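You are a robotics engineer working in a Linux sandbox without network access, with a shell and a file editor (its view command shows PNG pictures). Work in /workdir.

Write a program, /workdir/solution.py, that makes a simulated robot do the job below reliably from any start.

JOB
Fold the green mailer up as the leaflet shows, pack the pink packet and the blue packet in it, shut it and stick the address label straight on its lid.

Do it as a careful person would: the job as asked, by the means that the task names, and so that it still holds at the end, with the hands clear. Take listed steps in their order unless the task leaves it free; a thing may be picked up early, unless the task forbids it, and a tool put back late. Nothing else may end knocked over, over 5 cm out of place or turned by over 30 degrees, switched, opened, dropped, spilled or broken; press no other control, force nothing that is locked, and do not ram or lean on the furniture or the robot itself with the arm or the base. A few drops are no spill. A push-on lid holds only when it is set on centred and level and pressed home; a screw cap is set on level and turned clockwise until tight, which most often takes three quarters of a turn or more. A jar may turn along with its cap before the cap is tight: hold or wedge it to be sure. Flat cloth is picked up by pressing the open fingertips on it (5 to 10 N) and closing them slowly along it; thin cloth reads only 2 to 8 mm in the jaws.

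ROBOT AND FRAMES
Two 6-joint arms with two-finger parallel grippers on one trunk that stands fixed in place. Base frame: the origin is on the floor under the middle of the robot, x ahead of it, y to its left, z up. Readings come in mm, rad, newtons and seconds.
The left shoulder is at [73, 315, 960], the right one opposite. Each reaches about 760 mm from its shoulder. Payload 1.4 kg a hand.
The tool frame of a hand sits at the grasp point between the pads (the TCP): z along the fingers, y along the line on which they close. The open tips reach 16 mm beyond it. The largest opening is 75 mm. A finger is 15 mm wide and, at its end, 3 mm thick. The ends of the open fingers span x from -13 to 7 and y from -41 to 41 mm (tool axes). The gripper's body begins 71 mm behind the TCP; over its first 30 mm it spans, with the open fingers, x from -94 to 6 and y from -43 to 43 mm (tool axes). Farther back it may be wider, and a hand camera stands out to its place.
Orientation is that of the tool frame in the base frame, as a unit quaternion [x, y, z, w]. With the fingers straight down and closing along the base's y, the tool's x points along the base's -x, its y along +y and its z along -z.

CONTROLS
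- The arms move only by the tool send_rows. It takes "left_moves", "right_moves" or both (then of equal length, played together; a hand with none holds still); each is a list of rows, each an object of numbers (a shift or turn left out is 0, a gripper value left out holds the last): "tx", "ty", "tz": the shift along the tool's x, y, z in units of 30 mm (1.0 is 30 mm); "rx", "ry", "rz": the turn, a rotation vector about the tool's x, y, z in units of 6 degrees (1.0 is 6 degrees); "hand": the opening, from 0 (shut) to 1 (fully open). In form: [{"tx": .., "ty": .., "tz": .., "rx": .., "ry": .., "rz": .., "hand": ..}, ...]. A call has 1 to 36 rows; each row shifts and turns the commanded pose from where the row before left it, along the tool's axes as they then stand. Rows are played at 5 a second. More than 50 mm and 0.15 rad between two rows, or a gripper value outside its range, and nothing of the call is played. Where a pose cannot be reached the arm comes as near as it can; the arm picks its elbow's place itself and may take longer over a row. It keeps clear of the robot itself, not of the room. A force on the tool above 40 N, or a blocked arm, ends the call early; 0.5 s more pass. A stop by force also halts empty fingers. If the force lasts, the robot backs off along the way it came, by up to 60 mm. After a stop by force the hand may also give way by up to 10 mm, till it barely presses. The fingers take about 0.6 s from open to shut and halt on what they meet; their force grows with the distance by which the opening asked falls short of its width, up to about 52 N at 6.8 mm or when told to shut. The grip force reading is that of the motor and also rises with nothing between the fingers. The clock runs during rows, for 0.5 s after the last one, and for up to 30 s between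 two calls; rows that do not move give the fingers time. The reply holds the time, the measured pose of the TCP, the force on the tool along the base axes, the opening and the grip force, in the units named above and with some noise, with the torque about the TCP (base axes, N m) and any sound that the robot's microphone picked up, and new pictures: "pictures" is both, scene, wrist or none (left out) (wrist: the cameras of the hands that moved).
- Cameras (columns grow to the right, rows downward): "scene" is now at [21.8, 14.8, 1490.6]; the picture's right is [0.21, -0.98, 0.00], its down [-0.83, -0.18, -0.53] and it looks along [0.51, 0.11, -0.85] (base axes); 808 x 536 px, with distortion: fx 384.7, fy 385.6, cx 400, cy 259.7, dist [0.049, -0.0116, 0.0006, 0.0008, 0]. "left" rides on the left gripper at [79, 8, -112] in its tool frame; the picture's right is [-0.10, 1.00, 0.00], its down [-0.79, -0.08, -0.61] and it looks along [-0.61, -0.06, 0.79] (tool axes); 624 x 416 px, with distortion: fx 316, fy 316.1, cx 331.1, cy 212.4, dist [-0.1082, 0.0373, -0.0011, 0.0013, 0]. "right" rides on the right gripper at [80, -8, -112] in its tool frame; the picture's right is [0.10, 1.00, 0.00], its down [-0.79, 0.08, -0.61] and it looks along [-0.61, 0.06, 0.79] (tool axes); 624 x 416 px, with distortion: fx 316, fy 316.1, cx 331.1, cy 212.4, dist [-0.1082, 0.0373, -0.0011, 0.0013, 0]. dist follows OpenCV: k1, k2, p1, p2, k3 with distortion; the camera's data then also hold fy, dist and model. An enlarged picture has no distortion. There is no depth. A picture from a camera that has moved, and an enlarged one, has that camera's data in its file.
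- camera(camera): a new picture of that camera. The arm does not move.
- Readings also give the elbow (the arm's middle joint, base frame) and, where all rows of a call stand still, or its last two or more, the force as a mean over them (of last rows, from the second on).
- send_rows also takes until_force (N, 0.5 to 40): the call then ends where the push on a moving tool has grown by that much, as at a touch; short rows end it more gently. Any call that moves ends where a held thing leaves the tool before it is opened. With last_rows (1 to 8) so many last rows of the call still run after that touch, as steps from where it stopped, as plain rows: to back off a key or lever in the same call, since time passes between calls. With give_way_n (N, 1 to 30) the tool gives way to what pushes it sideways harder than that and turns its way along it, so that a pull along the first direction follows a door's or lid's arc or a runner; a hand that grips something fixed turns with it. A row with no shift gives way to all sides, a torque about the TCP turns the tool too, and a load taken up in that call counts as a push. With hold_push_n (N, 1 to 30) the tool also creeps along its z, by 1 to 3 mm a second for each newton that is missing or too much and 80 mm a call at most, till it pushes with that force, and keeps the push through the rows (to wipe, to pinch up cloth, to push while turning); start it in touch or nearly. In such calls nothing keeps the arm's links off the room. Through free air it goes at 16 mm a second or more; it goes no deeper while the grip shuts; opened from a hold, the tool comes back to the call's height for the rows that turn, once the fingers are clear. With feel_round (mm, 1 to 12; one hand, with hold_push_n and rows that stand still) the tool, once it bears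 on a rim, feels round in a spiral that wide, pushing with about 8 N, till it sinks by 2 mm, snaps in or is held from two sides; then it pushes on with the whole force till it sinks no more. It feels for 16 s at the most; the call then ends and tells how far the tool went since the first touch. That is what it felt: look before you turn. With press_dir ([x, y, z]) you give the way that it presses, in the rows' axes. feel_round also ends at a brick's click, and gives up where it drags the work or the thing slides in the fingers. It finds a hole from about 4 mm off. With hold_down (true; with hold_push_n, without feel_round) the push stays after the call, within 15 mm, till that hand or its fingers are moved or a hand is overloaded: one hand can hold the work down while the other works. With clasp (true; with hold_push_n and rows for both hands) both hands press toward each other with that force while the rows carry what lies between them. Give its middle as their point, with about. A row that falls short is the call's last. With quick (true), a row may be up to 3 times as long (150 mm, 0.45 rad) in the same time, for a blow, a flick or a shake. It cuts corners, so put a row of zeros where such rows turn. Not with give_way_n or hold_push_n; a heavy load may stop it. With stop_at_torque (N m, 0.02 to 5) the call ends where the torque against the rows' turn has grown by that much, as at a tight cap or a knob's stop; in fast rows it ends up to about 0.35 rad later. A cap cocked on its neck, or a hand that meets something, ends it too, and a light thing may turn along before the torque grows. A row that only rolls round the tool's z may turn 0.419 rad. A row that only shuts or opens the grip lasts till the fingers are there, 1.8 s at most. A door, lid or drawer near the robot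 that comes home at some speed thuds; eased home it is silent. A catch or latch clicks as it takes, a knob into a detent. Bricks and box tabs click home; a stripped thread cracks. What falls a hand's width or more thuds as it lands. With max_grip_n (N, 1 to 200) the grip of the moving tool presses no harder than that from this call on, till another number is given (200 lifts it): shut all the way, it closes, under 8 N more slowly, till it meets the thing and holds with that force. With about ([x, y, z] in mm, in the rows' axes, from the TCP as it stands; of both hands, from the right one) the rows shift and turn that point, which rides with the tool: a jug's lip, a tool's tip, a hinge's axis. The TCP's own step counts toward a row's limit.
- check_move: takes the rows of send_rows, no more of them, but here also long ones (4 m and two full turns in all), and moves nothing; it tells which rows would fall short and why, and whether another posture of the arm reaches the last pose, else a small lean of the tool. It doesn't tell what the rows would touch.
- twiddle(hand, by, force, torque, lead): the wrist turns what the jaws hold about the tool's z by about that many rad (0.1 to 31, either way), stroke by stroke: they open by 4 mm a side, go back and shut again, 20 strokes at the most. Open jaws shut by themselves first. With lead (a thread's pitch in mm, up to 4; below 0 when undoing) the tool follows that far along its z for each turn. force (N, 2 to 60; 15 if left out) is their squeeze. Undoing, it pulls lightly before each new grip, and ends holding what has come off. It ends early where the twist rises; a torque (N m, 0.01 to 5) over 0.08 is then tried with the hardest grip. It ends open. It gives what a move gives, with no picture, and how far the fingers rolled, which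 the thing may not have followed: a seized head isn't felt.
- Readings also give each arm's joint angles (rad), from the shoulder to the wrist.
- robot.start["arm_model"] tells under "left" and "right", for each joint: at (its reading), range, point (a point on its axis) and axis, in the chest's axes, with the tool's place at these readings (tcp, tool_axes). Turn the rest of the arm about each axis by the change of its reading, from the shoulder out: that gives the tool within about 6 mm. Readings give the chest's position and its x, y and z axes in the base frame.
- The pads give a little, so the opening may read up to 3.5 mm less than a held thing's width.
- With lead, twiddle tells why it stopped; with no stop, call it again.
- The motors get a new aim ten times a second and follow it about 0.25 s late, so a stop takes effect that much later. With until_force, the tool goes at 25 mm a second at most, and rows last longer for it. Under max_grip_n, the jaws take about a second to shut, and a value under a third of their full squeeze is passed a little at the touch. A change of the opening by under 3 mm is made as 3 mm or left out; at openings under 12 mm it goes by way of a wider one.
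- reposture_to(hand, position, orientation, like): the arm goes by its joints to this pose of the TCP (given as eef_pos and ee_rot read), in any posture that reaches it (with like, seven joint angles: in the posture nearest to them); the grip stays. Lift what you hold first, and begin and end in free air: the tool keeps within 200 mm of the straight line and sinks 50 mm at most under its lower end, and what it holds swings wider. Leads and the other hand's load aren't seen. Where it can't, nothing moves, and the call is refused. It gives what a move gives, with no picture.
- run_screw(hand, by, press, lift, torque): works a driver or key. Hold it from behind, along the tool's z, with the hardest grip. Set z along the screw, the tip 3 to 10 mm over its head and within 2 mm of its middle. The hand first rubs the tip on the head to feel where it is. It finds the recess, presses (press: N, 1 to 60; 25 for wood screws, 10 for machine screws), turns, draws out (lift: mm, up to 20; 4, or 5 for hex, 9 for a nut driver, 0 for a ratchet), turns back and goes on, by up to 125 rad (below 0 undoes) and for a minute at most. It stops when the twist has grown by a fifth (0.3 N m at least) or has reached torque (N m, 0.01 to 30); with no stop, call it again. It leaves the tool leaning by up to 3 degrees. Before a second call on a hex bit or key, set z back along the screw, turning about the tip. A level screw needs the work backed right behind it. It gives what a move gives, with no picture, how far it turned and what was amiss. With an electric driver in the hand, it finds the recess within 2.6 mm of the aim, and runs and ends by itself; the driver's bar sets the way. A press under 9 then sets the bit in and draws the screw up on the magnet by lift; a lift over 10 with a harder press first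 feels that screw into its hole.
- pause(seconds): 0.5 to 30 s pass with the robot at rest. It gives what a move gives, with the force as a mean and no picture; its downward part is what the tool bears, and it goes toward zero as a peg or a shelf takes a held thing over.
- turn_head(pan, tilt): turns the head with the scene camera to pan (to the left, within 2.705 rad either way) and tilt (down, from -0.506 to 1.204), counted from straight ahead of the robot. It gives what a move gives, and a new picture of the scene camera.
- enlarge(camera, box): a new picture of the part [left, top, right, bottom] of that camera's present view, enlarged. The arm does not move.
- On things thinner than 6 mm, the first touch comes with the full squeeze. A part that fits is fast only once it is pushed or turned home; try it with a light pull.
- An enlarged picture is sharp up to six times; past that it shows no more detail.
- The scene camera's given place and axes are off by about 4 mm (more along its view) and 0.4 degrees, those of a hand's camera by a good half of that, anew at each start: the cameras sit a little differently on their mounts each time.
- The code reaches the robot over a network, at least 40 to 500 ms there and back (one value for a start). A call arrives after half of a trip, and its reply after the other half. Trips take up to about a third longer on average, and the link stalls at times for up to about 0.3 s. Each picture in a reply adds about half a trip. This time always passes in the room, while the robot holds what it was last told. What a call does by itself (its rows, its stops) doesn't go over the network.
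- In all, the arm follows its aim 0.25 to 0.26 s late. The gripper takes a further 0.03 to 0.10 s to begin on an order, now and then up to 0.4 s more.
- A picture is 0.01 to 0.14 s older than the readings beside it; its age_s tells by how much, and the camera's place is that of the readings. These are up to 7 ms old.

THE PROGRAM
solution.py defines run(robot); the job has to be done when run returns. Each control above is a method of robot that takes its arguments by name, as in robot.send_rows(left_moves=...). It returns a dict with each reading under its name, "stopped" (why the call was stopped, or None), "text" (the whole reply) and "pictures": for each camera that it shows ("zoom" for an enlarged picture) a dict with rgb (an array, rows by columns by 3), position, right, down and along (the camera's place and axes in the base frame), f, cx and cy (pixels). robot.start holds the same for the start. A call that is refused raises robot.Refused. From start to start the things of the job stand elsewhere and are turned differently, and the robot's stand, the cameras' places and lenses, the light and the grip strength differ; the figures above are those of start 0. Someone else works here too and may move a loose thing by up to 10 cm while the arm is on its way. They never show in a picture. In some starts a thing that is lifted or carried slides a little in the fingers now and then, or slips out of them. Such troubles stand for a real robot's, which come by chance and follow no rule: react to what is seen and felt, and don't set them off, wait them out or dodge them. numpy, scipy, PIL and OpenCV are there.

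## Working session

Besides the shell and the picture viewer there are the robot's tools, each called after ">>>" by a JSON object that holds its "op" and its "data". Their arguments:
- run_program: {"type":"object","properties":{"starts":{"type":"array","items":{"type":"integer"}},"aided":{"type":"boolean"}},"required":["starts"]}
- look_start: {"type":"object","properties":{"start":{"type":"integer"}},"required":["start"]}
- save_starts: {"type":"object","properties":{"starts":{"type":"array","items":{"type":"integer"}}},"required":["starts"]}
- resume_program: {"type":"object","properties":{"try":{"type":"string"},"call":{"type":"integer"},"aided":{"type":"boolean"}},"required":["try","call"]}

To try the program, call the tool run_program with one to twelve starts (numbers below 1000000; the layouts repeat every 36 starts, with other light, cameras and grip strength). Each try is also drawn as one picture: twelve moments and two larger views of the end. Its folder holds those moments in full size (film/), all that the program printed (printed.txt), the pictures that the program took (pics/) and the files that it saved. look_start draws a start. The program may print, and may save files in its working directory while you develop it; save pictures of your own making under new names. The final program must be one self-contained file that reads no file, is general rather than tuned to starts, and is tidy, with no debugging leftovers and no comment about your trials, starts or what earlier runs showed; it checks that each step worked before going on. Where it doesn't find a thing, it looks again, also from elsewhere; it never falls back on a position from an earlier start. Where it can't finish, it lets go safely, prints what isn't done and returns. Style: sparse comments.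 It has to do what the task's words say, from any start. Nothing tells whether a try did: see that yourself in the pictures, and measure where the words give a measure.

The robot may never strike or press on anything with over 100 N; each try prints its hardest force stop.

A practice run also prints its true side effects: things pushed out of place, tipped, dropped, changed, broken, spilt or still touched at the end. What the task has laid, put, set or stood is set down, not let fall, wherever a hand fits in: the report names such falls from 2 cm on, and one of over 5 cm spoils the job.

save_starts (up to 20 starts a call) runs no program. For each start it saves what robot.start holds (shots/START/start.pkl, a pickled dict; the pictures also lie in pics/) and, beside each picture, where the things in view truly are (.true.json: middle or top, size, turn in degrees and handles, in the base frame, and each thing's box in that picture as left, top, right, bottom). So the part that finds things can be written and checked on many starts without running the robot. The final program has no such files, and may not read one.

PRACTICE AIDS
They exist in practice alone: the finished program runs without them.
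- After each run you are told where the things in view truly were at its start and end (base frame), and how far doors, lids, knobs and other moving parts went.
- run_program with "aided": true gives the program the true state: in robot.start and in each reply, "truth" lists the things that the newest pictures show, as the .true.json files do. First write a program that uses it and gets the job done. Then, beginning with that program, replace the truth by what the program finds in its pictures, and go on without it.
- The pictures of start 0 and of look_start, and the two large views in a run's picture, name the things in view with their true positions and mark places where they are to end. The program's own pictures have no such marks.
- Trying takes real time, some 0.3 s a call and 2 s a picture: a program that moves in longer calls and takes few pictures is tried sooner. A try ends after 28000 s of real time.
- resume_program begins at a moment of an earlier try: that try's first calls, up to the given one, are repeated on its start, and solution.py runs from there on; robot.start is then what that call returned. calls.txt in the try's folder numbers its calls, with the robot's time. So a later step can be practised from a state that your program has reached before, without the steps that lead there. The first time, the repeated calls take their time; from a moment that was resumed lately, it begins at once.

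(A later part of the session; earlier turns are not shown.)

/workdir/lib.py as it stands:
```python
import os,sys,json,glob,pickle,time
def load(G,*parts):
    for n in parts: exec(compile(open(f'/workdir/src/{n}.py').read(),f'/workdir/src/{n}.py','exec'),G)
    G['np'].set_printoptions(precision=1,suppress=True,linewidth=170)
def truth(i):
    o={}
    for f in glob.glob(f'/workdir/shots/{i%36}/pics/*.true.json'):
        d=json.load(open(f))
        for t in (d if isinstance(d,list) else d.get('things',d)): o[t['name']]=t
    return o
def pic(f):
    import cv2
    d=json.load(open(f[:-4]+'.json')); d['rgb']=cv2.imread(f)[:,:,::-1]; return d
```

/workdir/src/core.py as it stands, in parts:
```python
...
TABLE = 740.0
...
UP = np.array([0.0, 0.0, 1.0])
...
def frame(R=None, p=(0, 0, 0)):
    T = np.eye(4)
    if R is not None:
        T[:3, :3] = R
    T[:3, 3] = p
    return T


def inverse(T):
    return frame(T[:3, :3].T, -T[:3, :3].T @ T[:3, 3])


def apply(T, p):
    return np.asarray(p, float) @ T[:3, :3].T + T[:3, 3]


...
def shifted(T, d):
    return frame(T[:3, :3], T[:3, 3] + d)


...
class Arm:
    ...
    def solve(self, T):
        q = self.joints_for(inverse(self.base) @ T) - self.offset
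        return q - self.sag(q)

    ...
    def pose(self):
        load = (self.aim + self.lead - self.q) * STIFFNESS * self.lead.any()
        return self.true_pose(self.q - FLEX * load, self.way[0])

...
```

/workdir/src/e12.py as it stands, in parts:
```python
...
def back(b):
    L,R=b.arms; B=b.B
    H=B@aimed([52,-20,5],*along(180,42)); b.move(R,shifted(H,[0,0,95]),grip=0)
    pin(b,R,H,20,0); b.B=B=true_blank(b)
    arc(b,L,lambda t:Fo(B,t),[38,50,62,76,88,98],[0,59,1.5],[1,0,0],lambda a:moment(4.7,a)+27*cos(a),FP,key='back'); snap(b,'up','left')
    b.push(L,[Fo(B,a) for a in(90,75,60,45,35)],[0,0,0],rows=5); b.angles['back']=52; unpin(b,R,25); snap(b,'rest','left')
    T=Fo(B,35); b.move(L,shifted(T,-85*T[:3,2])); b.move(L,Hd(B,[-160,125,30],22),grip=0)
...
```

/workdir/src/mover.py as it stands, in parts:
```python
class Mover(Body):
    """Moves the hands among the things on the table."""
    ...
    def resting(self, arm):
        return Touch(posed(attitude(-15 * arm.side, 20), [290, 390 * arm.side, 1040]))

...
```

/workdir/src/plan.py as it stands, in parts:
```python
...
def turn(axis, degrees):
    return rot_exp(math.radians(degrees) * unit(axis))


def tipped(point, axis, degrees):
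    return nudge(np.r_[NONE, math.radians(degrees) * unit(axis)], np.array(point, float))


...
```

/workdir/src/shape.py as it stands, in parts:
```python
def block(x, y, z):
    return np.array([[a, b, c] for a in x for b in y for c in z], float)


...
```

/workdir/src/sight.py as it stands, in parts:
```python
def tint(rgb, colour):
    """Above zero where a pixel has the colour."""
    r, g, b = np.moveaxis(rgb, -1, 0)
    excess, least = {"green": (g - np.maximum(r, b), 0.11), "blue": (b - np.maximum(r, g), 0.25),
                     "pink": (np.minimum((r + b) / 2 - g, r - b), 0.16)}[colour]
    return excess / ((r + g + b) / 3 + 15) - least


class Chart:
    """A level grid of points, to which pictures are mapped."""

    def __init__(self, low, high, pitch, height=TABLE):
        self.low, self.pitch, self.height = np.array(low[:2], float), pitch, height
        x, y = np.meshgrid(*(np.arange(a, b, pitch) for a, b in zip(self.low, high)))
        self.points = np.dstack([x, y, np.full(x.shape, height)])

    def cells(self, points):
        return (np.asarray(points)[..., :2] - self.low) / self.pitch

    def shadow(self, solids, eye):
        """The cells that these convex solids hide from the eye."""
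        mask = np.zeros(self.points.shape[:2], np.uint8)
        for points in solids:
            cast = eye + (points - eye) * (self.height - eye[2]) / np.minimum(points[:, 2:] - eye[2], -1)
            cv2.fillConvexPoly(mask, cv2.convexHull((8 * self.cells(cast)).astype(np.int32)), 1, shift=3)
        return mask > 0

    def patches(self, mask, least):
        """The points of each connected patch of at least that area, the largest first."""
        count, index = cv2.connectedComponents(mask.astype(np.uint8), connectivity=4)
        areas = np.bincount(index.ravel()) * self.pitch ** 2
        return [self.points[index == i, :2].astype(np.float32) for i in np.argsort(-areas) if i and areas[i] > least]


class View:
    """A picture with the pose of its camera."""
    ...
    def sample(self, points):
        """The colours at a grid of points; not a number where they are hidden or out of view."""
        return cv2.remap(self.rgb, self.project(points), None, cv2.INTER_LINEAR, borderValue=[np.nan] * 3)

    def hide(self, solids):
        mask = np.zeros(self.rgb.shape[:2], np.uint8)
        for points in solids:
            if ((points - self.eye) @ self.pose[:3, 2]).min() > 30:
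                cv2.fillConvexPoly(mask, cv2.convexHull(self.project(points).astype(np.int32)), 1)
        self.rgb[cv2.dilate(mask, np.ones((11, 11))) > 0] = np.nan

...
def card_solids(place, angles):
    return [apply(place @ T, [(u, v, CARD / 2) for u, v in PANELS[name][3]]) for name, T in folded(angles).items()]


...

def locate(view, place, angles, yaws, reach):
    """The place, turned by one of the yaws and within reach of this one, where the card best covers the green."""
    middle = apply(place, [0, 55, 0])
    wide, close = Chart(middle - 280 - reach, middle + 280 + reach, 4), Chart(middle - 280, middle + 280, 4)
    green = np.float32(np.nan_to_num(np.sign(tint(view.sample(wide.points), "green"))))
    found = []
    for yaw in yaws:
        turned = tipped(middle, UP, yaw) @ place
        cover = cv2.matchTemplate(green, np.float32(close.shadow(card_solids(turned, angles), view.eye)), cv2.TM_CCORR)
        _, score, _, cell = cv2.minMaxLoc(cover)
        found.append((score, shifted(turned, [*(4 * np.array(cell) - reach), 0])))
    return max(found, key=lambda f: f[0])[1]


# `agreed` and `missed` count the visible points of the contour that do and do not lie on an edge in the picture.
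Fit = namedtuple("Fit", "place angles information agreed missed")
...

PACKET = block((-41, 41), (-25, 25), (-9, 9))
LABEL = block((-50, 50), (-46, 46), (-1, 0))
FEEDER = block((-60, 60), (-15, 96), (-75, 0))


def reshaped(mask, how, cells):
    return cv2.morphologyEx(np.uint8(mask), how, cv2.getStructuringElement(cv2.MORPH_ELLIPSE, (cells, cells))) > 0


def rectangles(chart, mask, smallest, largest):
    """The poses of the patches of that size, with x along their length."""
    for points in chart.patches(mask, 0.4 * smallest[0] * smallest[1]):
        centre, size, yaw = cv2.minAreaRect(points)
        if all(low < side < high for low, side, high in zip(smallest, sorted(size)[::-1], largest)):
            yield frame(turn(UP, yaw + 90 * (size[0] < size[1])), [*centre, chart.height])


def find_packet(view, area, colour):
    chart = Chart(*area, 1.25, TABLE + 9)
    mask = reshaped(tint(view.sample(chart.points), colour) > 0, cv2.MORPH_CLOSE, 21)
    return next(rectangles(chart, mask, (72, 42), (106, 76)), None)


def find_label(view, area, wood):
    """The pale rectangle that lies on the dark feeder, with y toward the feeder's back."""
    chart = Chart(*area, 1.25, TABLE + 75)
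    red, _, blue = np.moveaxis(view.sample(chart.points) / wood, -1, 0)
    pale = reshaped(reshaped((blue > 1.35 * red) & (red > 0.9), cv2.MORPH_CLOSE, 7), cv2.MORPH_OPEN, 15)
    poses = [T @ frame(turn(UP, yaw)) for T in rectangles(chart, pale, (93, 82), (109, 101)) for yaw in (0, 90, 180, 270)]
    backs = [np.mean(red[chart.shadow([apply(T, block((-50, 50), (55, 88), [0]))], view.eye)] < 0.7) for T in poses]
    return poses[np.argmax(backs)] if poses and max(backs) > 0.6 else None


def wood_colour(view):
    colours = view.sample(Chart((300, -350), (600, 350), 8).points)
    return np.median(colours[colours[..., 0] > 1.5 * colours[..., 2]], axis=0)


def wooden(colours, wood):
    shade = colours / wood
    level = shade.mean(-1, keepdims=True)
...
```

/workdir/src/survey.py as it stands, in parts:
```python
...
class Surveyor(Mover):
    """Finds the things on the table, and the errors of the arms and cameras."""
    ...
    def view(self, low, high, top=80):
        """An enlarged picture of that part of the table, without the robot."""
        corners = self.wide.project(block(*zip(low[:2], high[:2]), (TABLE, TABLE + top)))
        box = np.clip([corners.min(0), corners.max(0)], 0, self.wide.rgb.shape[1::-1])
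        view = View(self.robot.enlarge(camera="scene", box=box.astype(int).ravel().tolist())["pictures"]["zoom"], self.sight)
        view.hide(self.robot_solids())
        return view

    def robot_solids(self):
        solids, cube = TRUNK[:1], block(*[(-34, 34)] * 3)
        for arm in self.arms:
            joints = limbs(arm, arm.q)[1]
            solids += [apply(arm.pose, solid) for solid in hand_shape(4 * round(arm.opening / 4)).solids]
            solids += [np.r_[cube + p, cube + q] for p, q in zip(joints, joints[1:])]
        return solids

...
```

View /workdir/tmp/a.png

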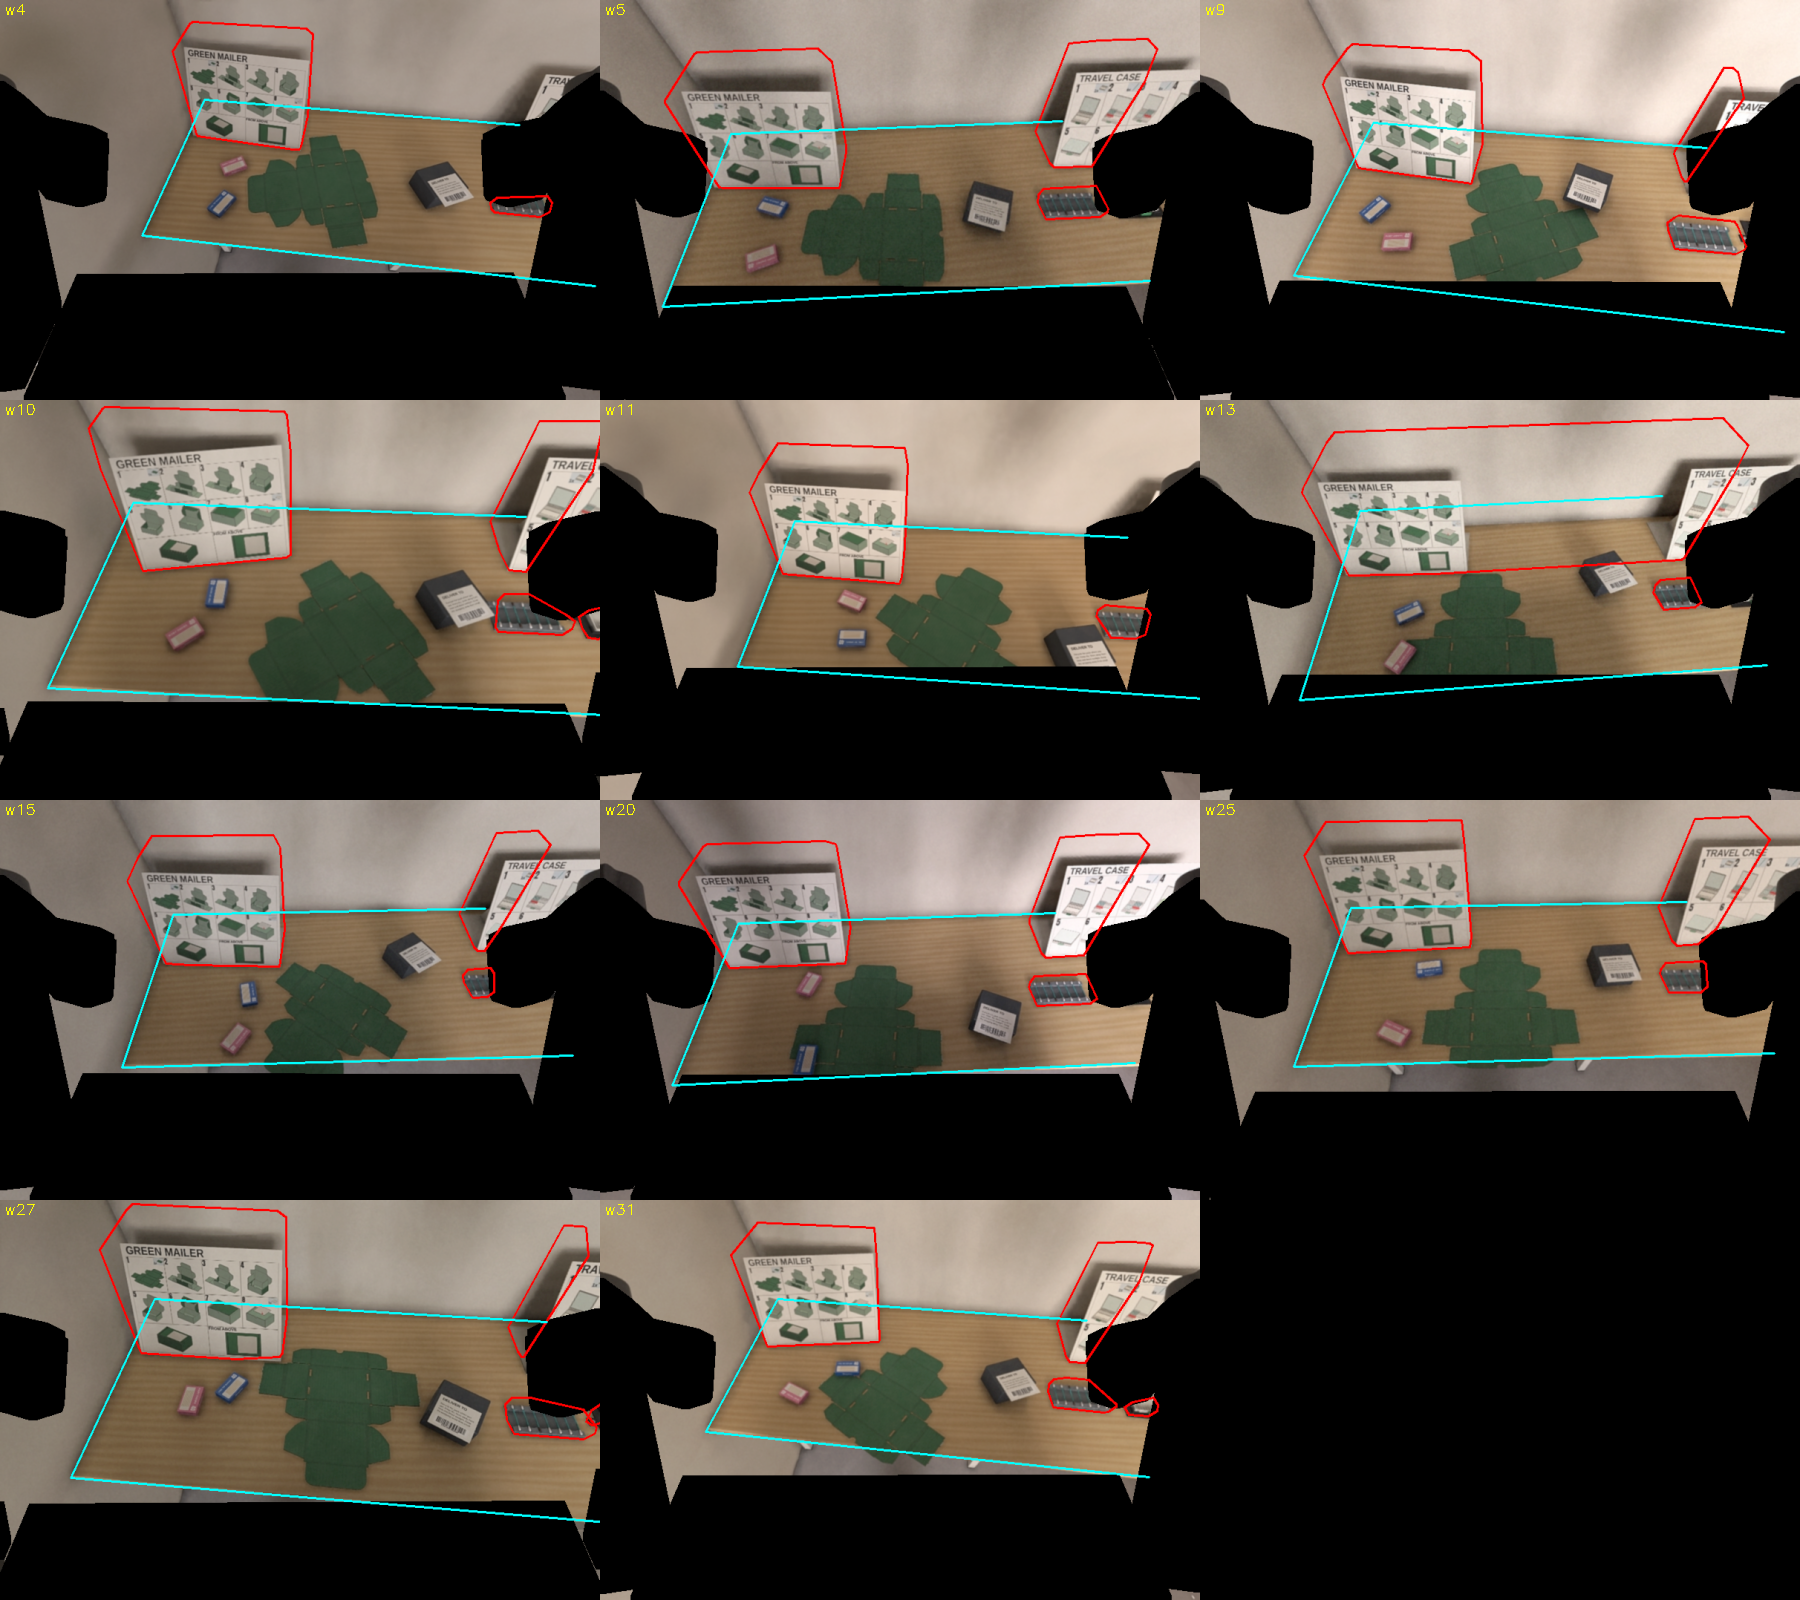

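```bash
cd /workdir && python3 - <<'E'
s=open('src/sight.py').read()
i=s.index('def locate('); j=s.index('# `agreed` and')
s=s[:i]+'''def match(view, clues, pose, yaws, reach, pitch):
    """The pose near this one, turned by one of the yaws, in which each clue's solids cover the most of its evidence; and the mean of that."""
    corners = apply(pose, np.concatenate([solid for _, solids in clues for solid in solids]))
    middle, radius = pose[:3, 3], np.linalg.norm(corners - pose[:3, 3], axis=1).max() + np.ptp(corners[:, 2])
    wide, close = (Chart(middle - r, middle + r, pitch, middle[2]) for r in (radius + reach, radius))
    colours = view.sample(wide.points)
    seen = [cv2.GaussianBlur(np.float32(evidence(colours)) * np.isfinite(colours[..., 0]), (0, 0), 1.5) for evidence, _ in clues]
    found = []
    for yaw in yaws:
        turned = tipped(middle, UP, yaw) @ pose
        masks = np.float32([close.shadow([apply(turned, solid) for solid in solids], view.eye) for _, solids in clues])
        _, score, _, cell = cv2.minMaxLoc(sum(cv2.matchTemplate(*pair, cv2.TM_CCORR) for pair in zip(seen, masks)))
        found.append((score, shifted(turned, [*(pitch * np.array(cell) - reach), 0]), score / masks.sum()))
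    return max(found, key=lambda f: f[0])[1:]


def locate(view, place, angles, yaws, reach):
    return match(view, [(lambda rgb: 2 * (tint(rgb, "green") > 0) - 1, card_solids(np.eye(4), angles))], place, yaws, reach, 4)[0]


'''+s[j:]
i=s.index('PACKET = block')
s=s[:i]+'''PACKET = block((-41, 41), (-25, 25), (-9, 9))
LABEL = block((-50, 50), (-46, 46), (-0.5, 0))
FEEDER = block((-60, 60), (-15, 96), (-75, 0))
DEPTH = 620


def reshaped(mask, how, cells):
    return cv2.morphologyEx(np.uint8(mask), how, cv2.getStructuringElement(cv2.MORPH_ELLIPSE, (cells, cells))) > 0


def packet_clues(colour):
    return [(lambda rgb: 3 * (tint(rgb, colour) > 0), [PACKET])]


def grey(rgb, wood):
    """The brightness of what has no colour, relative to the table's."""
    red, green, blue = np.moveaxis(rgb / wood, -1, 0)
    return np.where((blue > 1.35 * red) & (blue > 1.2 * green) & (green > red), red, np.nan)


def label_clues(wood):
    margin = [block(x, y, [0]) for x, y in (((-58, 58), (46, 92)), ((-58, -50), (-12, 46)), ((50, 58), (-12, 46)))]
    return [(lambda rgb: 2 * reshaped(grey(rgb, wood) > 0.9, cv2.MORPH_CLOSE, 5) - 1, [LABEL]),
            (lambda rgb: 2 * (grey(rgb, wood) < 0.9) - 1, margin)]


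def wood_colour(view):
    colours = view.sample(Chart((300, -350), (600, 350), 8).points)
    return np.median(colours[colours[..., 0] > 1.5 * colours[..., 2]], axis=0)


def wooden(rgb, wood):
    shade = rgb / wood
    level = shade.mean(-1, keepdims=True)
    return ((np.abs(shade - level) < 0.09 * level) & (level > 0.4)).all(-1)


def find_table(view, wood):
    """The corner of the room in which the table stands, with x toward the wall behind and y toward the one on the left."""
    chart = Chart((0, -900), (1100, 800), 4)
    colours = view.sample(chart.points)
    seen = np.isfinite(colours[..., 0])
    votes, found = reshaped(wooden(colours, wood), cv2.MORPH_OPEN, 5)[seen] - 0.25, []
    for yaw in np.arange(-30, 30, 0.5):
        x, y, _ = ((chart.points[seen] @ turn(UP, yaw)).T / 2 + 1000).round().astype(int)
        sums = np.cumsum(np.bincount(x, votes))
        sums = sums[DEPTH // 2:] - sums[:-DEPTH // 2]
        front = sums.argmax()
        end = np.cumsum(np.bincount(y, votes * (front < x) * (x < front + 200))).argmax()
        found.append((sums[front], frame(turn(UP, yaw)) @ frame(None, [2 * front - 2000 + DEPTH, 2 * end - 2000, TABLE])))
    return max(found, key=lambda f: f[0])[1]


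def find_others(view, wood, table, known):
    """Solids round whatever else stands on the table. What hides the table's far edge is tall and leans back."""
    chart = Chart((100, -800), (1000, 750), 4)
    colours, (x, y, _) = view.sample(chart.points), np.moveaxis(apply(inverse(table), chart.points), -1, 0)
    explained = wooden(colours, wood) | reshaped(chart.shadow(known, view.eye), cv2.MORPH_DILATE, 9) | np.isnan(colours[..., 0])
    mask = reshaped((15 - DEPTH < x) & (x < -25) & (y < -25) & ~explained, cv2.MORPH_OPEN, 5)
    for points in chart.patches(mask, 900):
        foot = cv2.approxPolyDP(cv2.convexHull(points), 4, True)[:, 0]
        foot = np.c_[foot, np.full(len(foot), TABLE)]
        tall = apply(inverse(table), foot)[:, 0].max() > -60
        yield np.r_[foot - 50 * UP, foot, foot + (table[:3, :3] @ [70, 0, 270] if tall else 35 * UP)]
'''
open('src/sight.py','w').write(s)
E
cat > tmp/t3.py <<'E'
import sys; sys.path.insert(0,'/workdir')
from lib import *
load(globals(),'core','blank','shape','plan','sight','mover','survey')
def P(t): return frame(turn(UP,t['yaw']),t['centre'])
def Y(T): return math.degrees(math.atan2(T[1,0],T[0,0]))
def D(r,t,m=360): T,s=r; return '%s %.1f s%.2f'%((T[:3,3]-t['centre'])[:2].round().astype(int),(Y(T)-t['yaw']+m/2)%m-m/2,s)
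for i in (4,5,9,10,11,13,15,20,22,25,27,31):
    d=f'/workdir/runs/074_start{i}'; z=sorted(glob.glob(d+'/pics/*zoom.png')); t=truth(i)
    S=pickle.load(open(d+'/cal.pkl','rb'))[0] if os.path.exists(d+'/cal.pkl') else np.eye(4)
    class R: start=pickle.load(open(f'/workdir/shots/{i}/start.pkl','rb'))
    b=Mover(R); w=View(pic(d+'/pics/001_scene.png'),S);  wood=wood_colour(w); T1=find_table(w,wood); w.hide(Surveyor.robot_solids(b)); T0=find_table(w,wood)
    print(i,T1[:2,3],'%.1f'%Y(T1),T0[:2,3],'%.1f'%Y(T0),end=' ')
    if not z: print(); continue
    for a in b.arms: a.q=a.solve(b.resting(a).pose); a.opening=0
    v,v1,v2=[View(pic(k),S) for k in z[:3]]
    for k in (v,v1,v2): k.hide(Surveyor.robot_solids(b))
    t0=time.time(); T=find_table(v,wood); t1=time.time()
    print(T[:2,3],'%.1f'%Y(T),end='\n    ')
    L=match(v,label_clues(wood),frame(None,[450,-300,815]),range(0,360,8),320,4); L2=match(v1,label_clues(wood),L[0],np.arange(-10,10,.5),15,.75)
    print('L',D(L,t['address label']),D(L2,t['address label']),end=' ')
    for n in('pink','blue'):
        p=match(v,packet_clues(n),frame(None,[450,250,749]),range(0,180,15),320,4); print(n,D(match(v2,packet_clues(n),p[0],np.arange(-90,90,1.5),30,1),t[n+' packet'],180),end=' ')
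    print('%.1f %.1f'%(t1-t0,time.time()-t1))
E
python3 tmp/t3.py
```

```text
4 [932.9 396.9] -6.5 [922.7 341.4] -6.0 [927.  401.3] -6.0
    L [-3 -2] 8.0 s0.68 [-2 -5] 1.0 s0.92 pink [-2 -3] -1.5 s1.77 blue [-2 -3] 0.0 s1.32 0.3 0.5
5 [780.8 640.7] 2.5 [846.9 484.2] -12.5 [771.3 645.3] 3.0
    L [3 1] -3.0 s0.64 [ 2 -2] 0.5 s0.94 pink [-5  1] 1.5 s1.67 blue [-2  2] 0.5 s1.26 0.3 0.5
9 [834.  511.6] -6.0 [842.3 421.4] -9.0 [599.5 625.5] 9.0
    L [9 2] 3.0 s0.62 [8 2] -0.0 s0.93 pink [3 3] 1.0 s1.68 blue [4 5] 1.0 s1.43 0.2 0.6
10 [854.9 453.9] -3.0 [852.4 405.9] -3.0 [721.6 609.2] 5.0
    L [3 4] 7.0 s0.69 [5 2] 1.5 s0.93 pink [-1  4] 2.0 s1.58 blue [0 6] 0.5 s1.18 0.3 0.5
11 [711.2 -97.3] 25.5 [770.8 378.2] -3.0 [487.1 533.6] 15.5
    L [-9  6] 3.0 s0.53 [-6  1] 0.5 s0.78 pink [-4 -4] -1.0 s1.56 blue [-3 -2] -1.5 s0.93 0.2 0.5
13 [773.1 573.2] 3.0 [760.4 573.5] 3.5 [746.8 580.4] 4.5
    L [ 0 16] 6.0 s0.67 [ 1 14] 1.0 s0.92 pink [-4 13] 0.5 s1.58 blue [-4 13] -0.5 s1.04 0.2 0.5
15 [846.6 524.3] 1.5 [848.6 448.4] 1.5 [846.6 524.3] 1.5
    L [11  2] 4.0 s0.70 [13  0] 1.5 s0.93 pink [8 0] 0.0 s1.58 blue [10  1] 0.0 s1.30 0.2 0.5
20 [805.9 648.5] 2.0 [726.2 540.1] -11.5 [796.3 653.4] 2.5
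    L [ 7 -1] 1.0 s0.66 [ 6 -3] 0.0 s0.93 pink [ 2 -1] -2.0 s1.83 blue [ 2 -1] 0.5 s1.41 0.3 0.5
22 [ 700.2 -166.7] 24.5 [ 669.  -138.6] 29.5 
25 [-2195.1 -1042.1] -30.0 [899.2 509.8] 1.0 [891.8 553.5] 1.5
    L [ 3 -2] 6.0 s0.64 [ 2 -4] 1.5 s0.91 pink [-1 -4] 0.0 s1.57 blue [-4 -4] 0.0 s1.29 0.2 0.5
27 [875.6 439.4] -5.0 [868.3 377. ] -4.5 [663.7 580. ] 8.0
    L [-7 -7] 4.0 s0.65 [-5 -6] -0.0 s0.94 pink [-1 -5] 0.0 s1.63 blue [-2 -6] -0.5 s1.35 0.2 0.5
31 [-2195.1 -1042.1] -30.0 [955.9 474.8] -6.5 [958.  528.9] -6.5
    L [-4 -3] 8.0 s0.66 [-3 -4] 0.5 s0.93 pink [ 0 -4] 1.0 s1.63 blue [ 0 -3] -2.0 s1.28 0.3 0.5
```

```bash
cd /workdir && cat > tmp/t4.py <<'E'
import sys; sys.path.insert(0,'/workdir')
from lib import *
load(globals(),'core','blank','shape','plan','sight','mover','survey')
ims=[]
for i in (4,5,9,10,11,13,15,20,22,25,27,31):
    d=f'/workdir/runs/074_start{i}'
    w=View(pic(d+'/pics/001_scene.png'),np.eye(4));  wood=wood_colour(w); print(wood,end=' ')
    c=Chart((0,-900),(1100,800),4); col=w.sample(c.points); m=wooden(col,wood); im=np.nan_to_num(col); im[m]=(255,0,255); im[reshaped(m,cv2.MORPH_OPEN,5)]=(255,255,0)
    ims.append(im.astype(np.uint8).transpose(1,0,2)[::-1,::-1,::-1])
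cv2.imwrite('/workdir/tmp/a.png',np.vstack([np.hstack(ims[i:i+4]) for i in range(0,12,4)]))
E
python3 tmp/t4.py
```

```text
[97.9 74.7 50.1] [91.8 70.8 47.9] [137.  104.8  73.3] [97.9 75.5 50.4] [119.6  89.9  58.6] [104.7  81.5  55.3] [91.3 72.3 50.4] [90.4 68.3 49. ] [113.   95.5  72.4] [104.8  79.7  53.9] [94.6 73.2 48.2] [113.1  84.9  55. ] 
```

View /workdir/tmp/a.png

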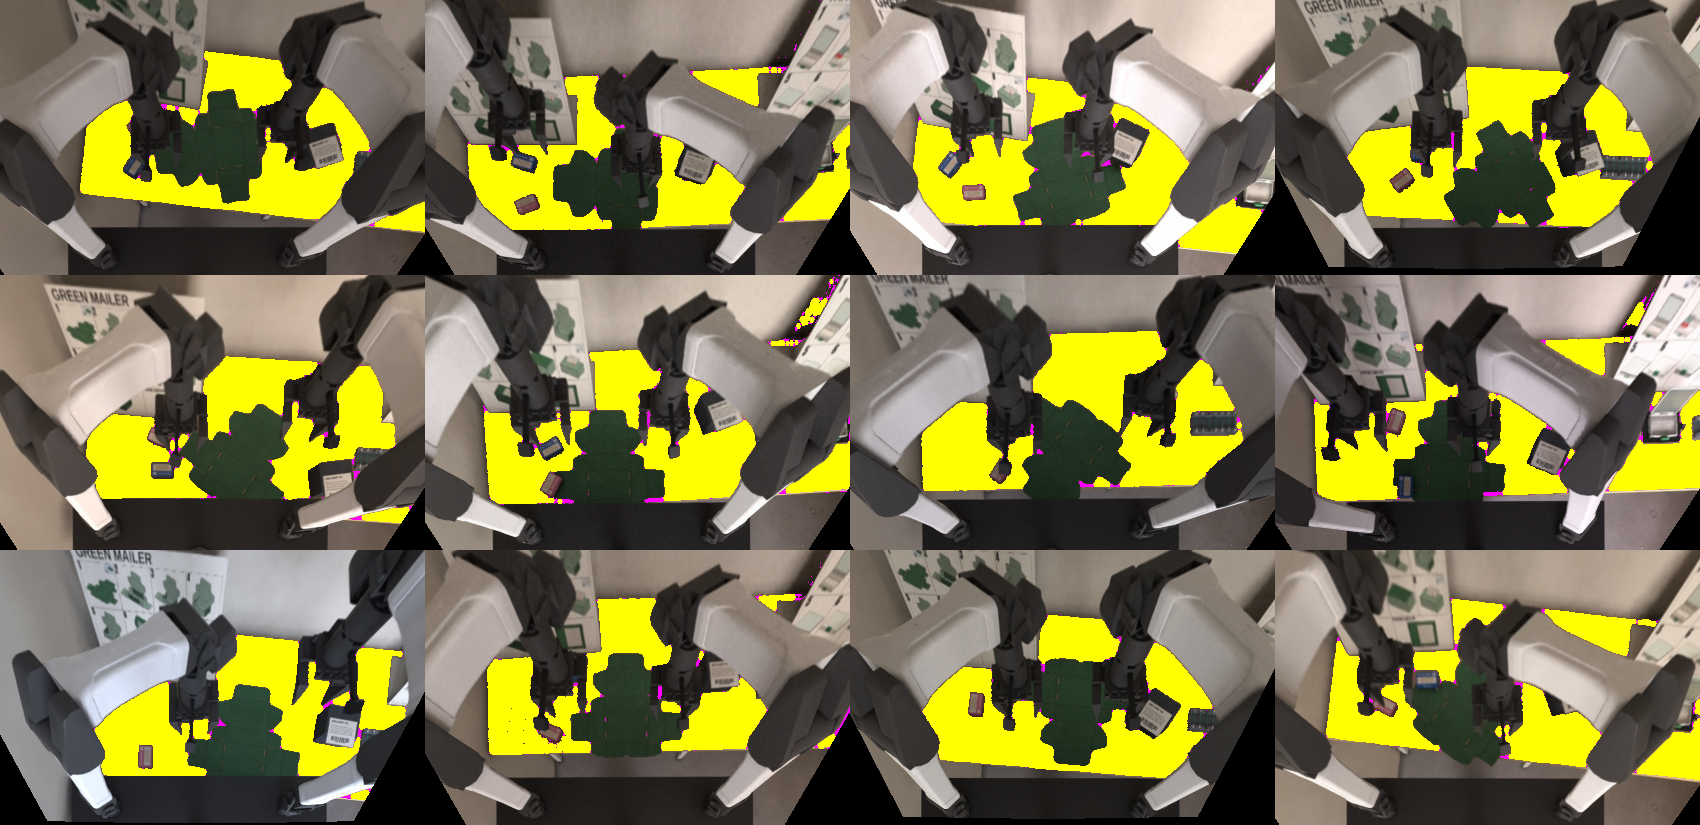

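```bash
cd /workdir && python3 - <<'E'
s=open('src/sight.py').read()
i=s.index('def find_table'); j=s.index('def find_others')
s=s[:i]+'''def find_table(view, wood):
    """The corner of the room in which the table stands, with x toward the wall behind and y toward the one on the left."""
    chart = Chart((100, -700), (1100, 800), 4)
    points = chart.points[reshaped(wooden(view.sample(chart.points), wood), cv2.MORPH_OPEN, 5)]

    def edge(values):
        values = np.sort(values)
        rank = np.arange(len(values))
        scores = rank - np.searchsorted(values, values - 12) - 0.3 * rank[::-1]
        return scores.max(), values[scores.argmax()]

    found = [(R, *map(edge, (points @ R).T[:2])) for R in (turn(UP, yaw) for yaw in np.arange(-30.25, 30, 0.5))]
    R, (_, x), (_, y) = max(found, key=lambda f: f[1][0] + f[2][0])
    return frame(R, R @ [x, y, TABLE])


'''+s[j:]
s=s.replace('''    return np.median(colours[colours[..., 0] > 1.5 * colours[..., 2]], axis=0)''','''    warmth = colours[..., 0] / (colours[..., 2] + 5)
    return np.median(colours[warmth > 0.9 * np.nanpercentile(warmth, 90)], axis=0)''')
open('src/sight.py','w').write(s)
E
sed -i 's/L2=match(v1,label_clues(wood),/L2=match(v1,label_clues(wood)[:1],/' tmp/t3.py; python3 tmp/t3.py
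cat > tmp/t5.py <<'E'
import sys; sys.path.insert(0,'/workdir')
from lib import *
load(globals(),'core','blank','shape','plan','sight','mover','survey')
ims=[]
for i in range(36):
    s=pickle.load(open(f'/workdir/shots/{i}/start.pkl','rb')); v=View(s['pictures']['scene'],np.eye(4)); T=find_table(v,wood_colour(v))
    print(i,T[:2,3].round(),'%.1f'%math.degrees(math.atan2(T[1,0],T[0,0])),end=' | ')
    c=Chart((50,-800),(1050,800),6); im=np.nan_to_num(v.sample(c.points)); im=(255*(im/255)**.7).astype(np.uint8)
    cv2.polylines(im,[c.cells(apply(T,[[0,-1500,0],[0,0,0],[-620,0,0],[-620,-1500,0]])).astype(np.int32)],False,(0,255,255),1)
    im=im.transpose(1,0,2)[::-1,::-1,::-1].copy()
    cv2.putText(im,str(i),(3,14),0,.5,(0,255,255)); ims.append(im)
cv2.imwrite('/workdir/tmp/a.png',np.vstack([np.hstack(ims[i:i+6]) for i in range(0,36,6)]))
E
python3 tmp/t5.py
```

```text
4 [935.8 394.3] -6.7 [919.7 298.8] -6.2 [930.1 397.2] -6.2
    L [-3 -2] 8.0 s0.68 [-2 -6] 0.0 s0.97 pink [-2 -3] -1.5 s1.77 blue [-2 -3] 0.0 s1.32 0.2 0.4
5 [775.7 642.8] 2.8 [777.6 595.7] 2.8 [775.9 642.9] 2.8
    L [3 1] -3.0 s0.64 [ 1 -2] -0.5 s0.98 pink [-5  1] 1.5 s1.67 blue [-2  2] 0.5 s1.26 0.2 0.4
9 [896.3 408.1] -18.2 [881.2 277.7] -21.8 [831.  514.6] -5.8
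    L [9 2] 3.0 s0.62 [8 2] -0.0 s0.97 pink [3 3] 1.0 s1.68 blue [4 5] 1.0 s1.43 0.1 0.4
10 [844.5 419. ] -2.3 [848.8 393.1] -2.8 [855.5 548.1] -2.8
    L [3 4] 7.0 s0.69 [5 2] 0.5 s0.99 pink [-1  4] 2.0 s1.58 blue [0 6] 0.5 s1.18 0.2 0.4
11 [785.2 373.3] -4.2 [778.2 345.5] -3.7 [782.9 426. ] -3.7
    L [-9  6] 3.0 s0.53 [-7  0] -0.0 s0.72 pink [-4 -4] -1.0 s1.56 blue [-3 -2] -1.5 s0.93 0.1 0.4
13 [757.7 575.3] 3.7 [886.2 329.6] -18.2 [757.6 576.1] 3.7
    L [ 0 16] 6.0 s0.67 [ 0 12] 0.0 s0.98 pink [-4 13] 0.5 s1.58 blue [-4 13] -0.5 s1.04 0.2 0.4
15 [842.7 527.2] 1.8 [845.7 426.6] 1.8 [848.  522.1] 1.2
    L [11  2] 4.0 s0.70 [13  0] 0.5 s0.98 pink [8 0] 0.0 s1.58 blue [10  1] 0.0 s1.30 0.2 0.4
20 [808.6 647.5] 1.8 [808.8 641.9] 1.8 [806.7 645.7] 1.8
    L [ 7 -1] 1.0 s0.66 [ 6 -3] 0.5 s0.95 pink [ 2 -1] -2.0 s1.83 blue [ 2 -1] 0.5 s1.41 0.2 0.4
22 [806.4 326.7] -5.8 [803.2 291.7] -5.8 
25 [893.5 549.1] 1.2 [895.1 477.3] 1.2 [894.4 549.2] 1.2
    L [ 3 -2] 6.0 s0.65 [ 2 -4] 0.5 s0.98 pink [-1 -4] 0.0 s1.57 blue [-4 -4] 0.0 s1.29 0.2 0.4
27 [498.2 528.1] 29.8 [875.8 331.2] -6.2 [883.5 482. ] -5.2
    L [-7 -7] 4.0 s0.65 [-6 -6] -0.0 s0.97 pink [-1 -5] 0.0 s1.63 blue [-2 -6] -0.5 s1.35 0.2 0.4
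31 [959.2 525.8] -6.7 [951.7 462.5] -6.7 [959.4 526. ] -6.7
    L [-4 -3] 8.0 s0.67 [-3 -5] 0.0 s0.98 pink [ 0 -4] 1.0 s1.63 blue [ 0 -3] -2.0 s1.28 0.2 0.4
0 [885. 674.] 3.2 | 1 [981. 199.] -29.8 | 2 [948. 381.] -5.8 | 3 [771. 528.] 2.8 | 4 [938. 413.] -6.2 | 5 [772. 636.] 2.8 | 6 [761. 662.] 1.8 | 7 [847. 509.] 5.2 | 8 [790. 577.] 5.2 | 9 [886. 432.] -15.2 | 10 [860. 490.] -3.2 | 11 [802. 406.] -3.7 | 12 [828. 529.] -0.8 | 13 [757. 577.] 3.7 | 14 [896. 401.] -6.2 | 15 [842. 521.] 1.8 | 16 [861. 664.] 1.2 | 17 [714. 670.] 5.8 | 18 [758. 715.] 4.8 | 19 [970. 257.] -26.8 | 20 [807. 647.] 1.8 | 21 [839. 497.] 3.2 | 22 [811. 363.] -5.8 | 23 [821. 466.] 0.2 | 24 [961. 379.] -5.8 | 25 [890. 553.] 1.2 | 26 [943. 503.] -3.7 | 27 [490. 540.] 29.8 | 28 [869. 511.] -0.2 | 29 [939. 500.] -3.2 | 30 [838. 538.] 0.2 | 31 [956. 525.] -6.7 | 32 [835. 415.] -2.8 | 33 [893. 603.] -2.3 | 34 [871. 596.] 1.2 | 35 [986. 489.] -6.2 | 
```

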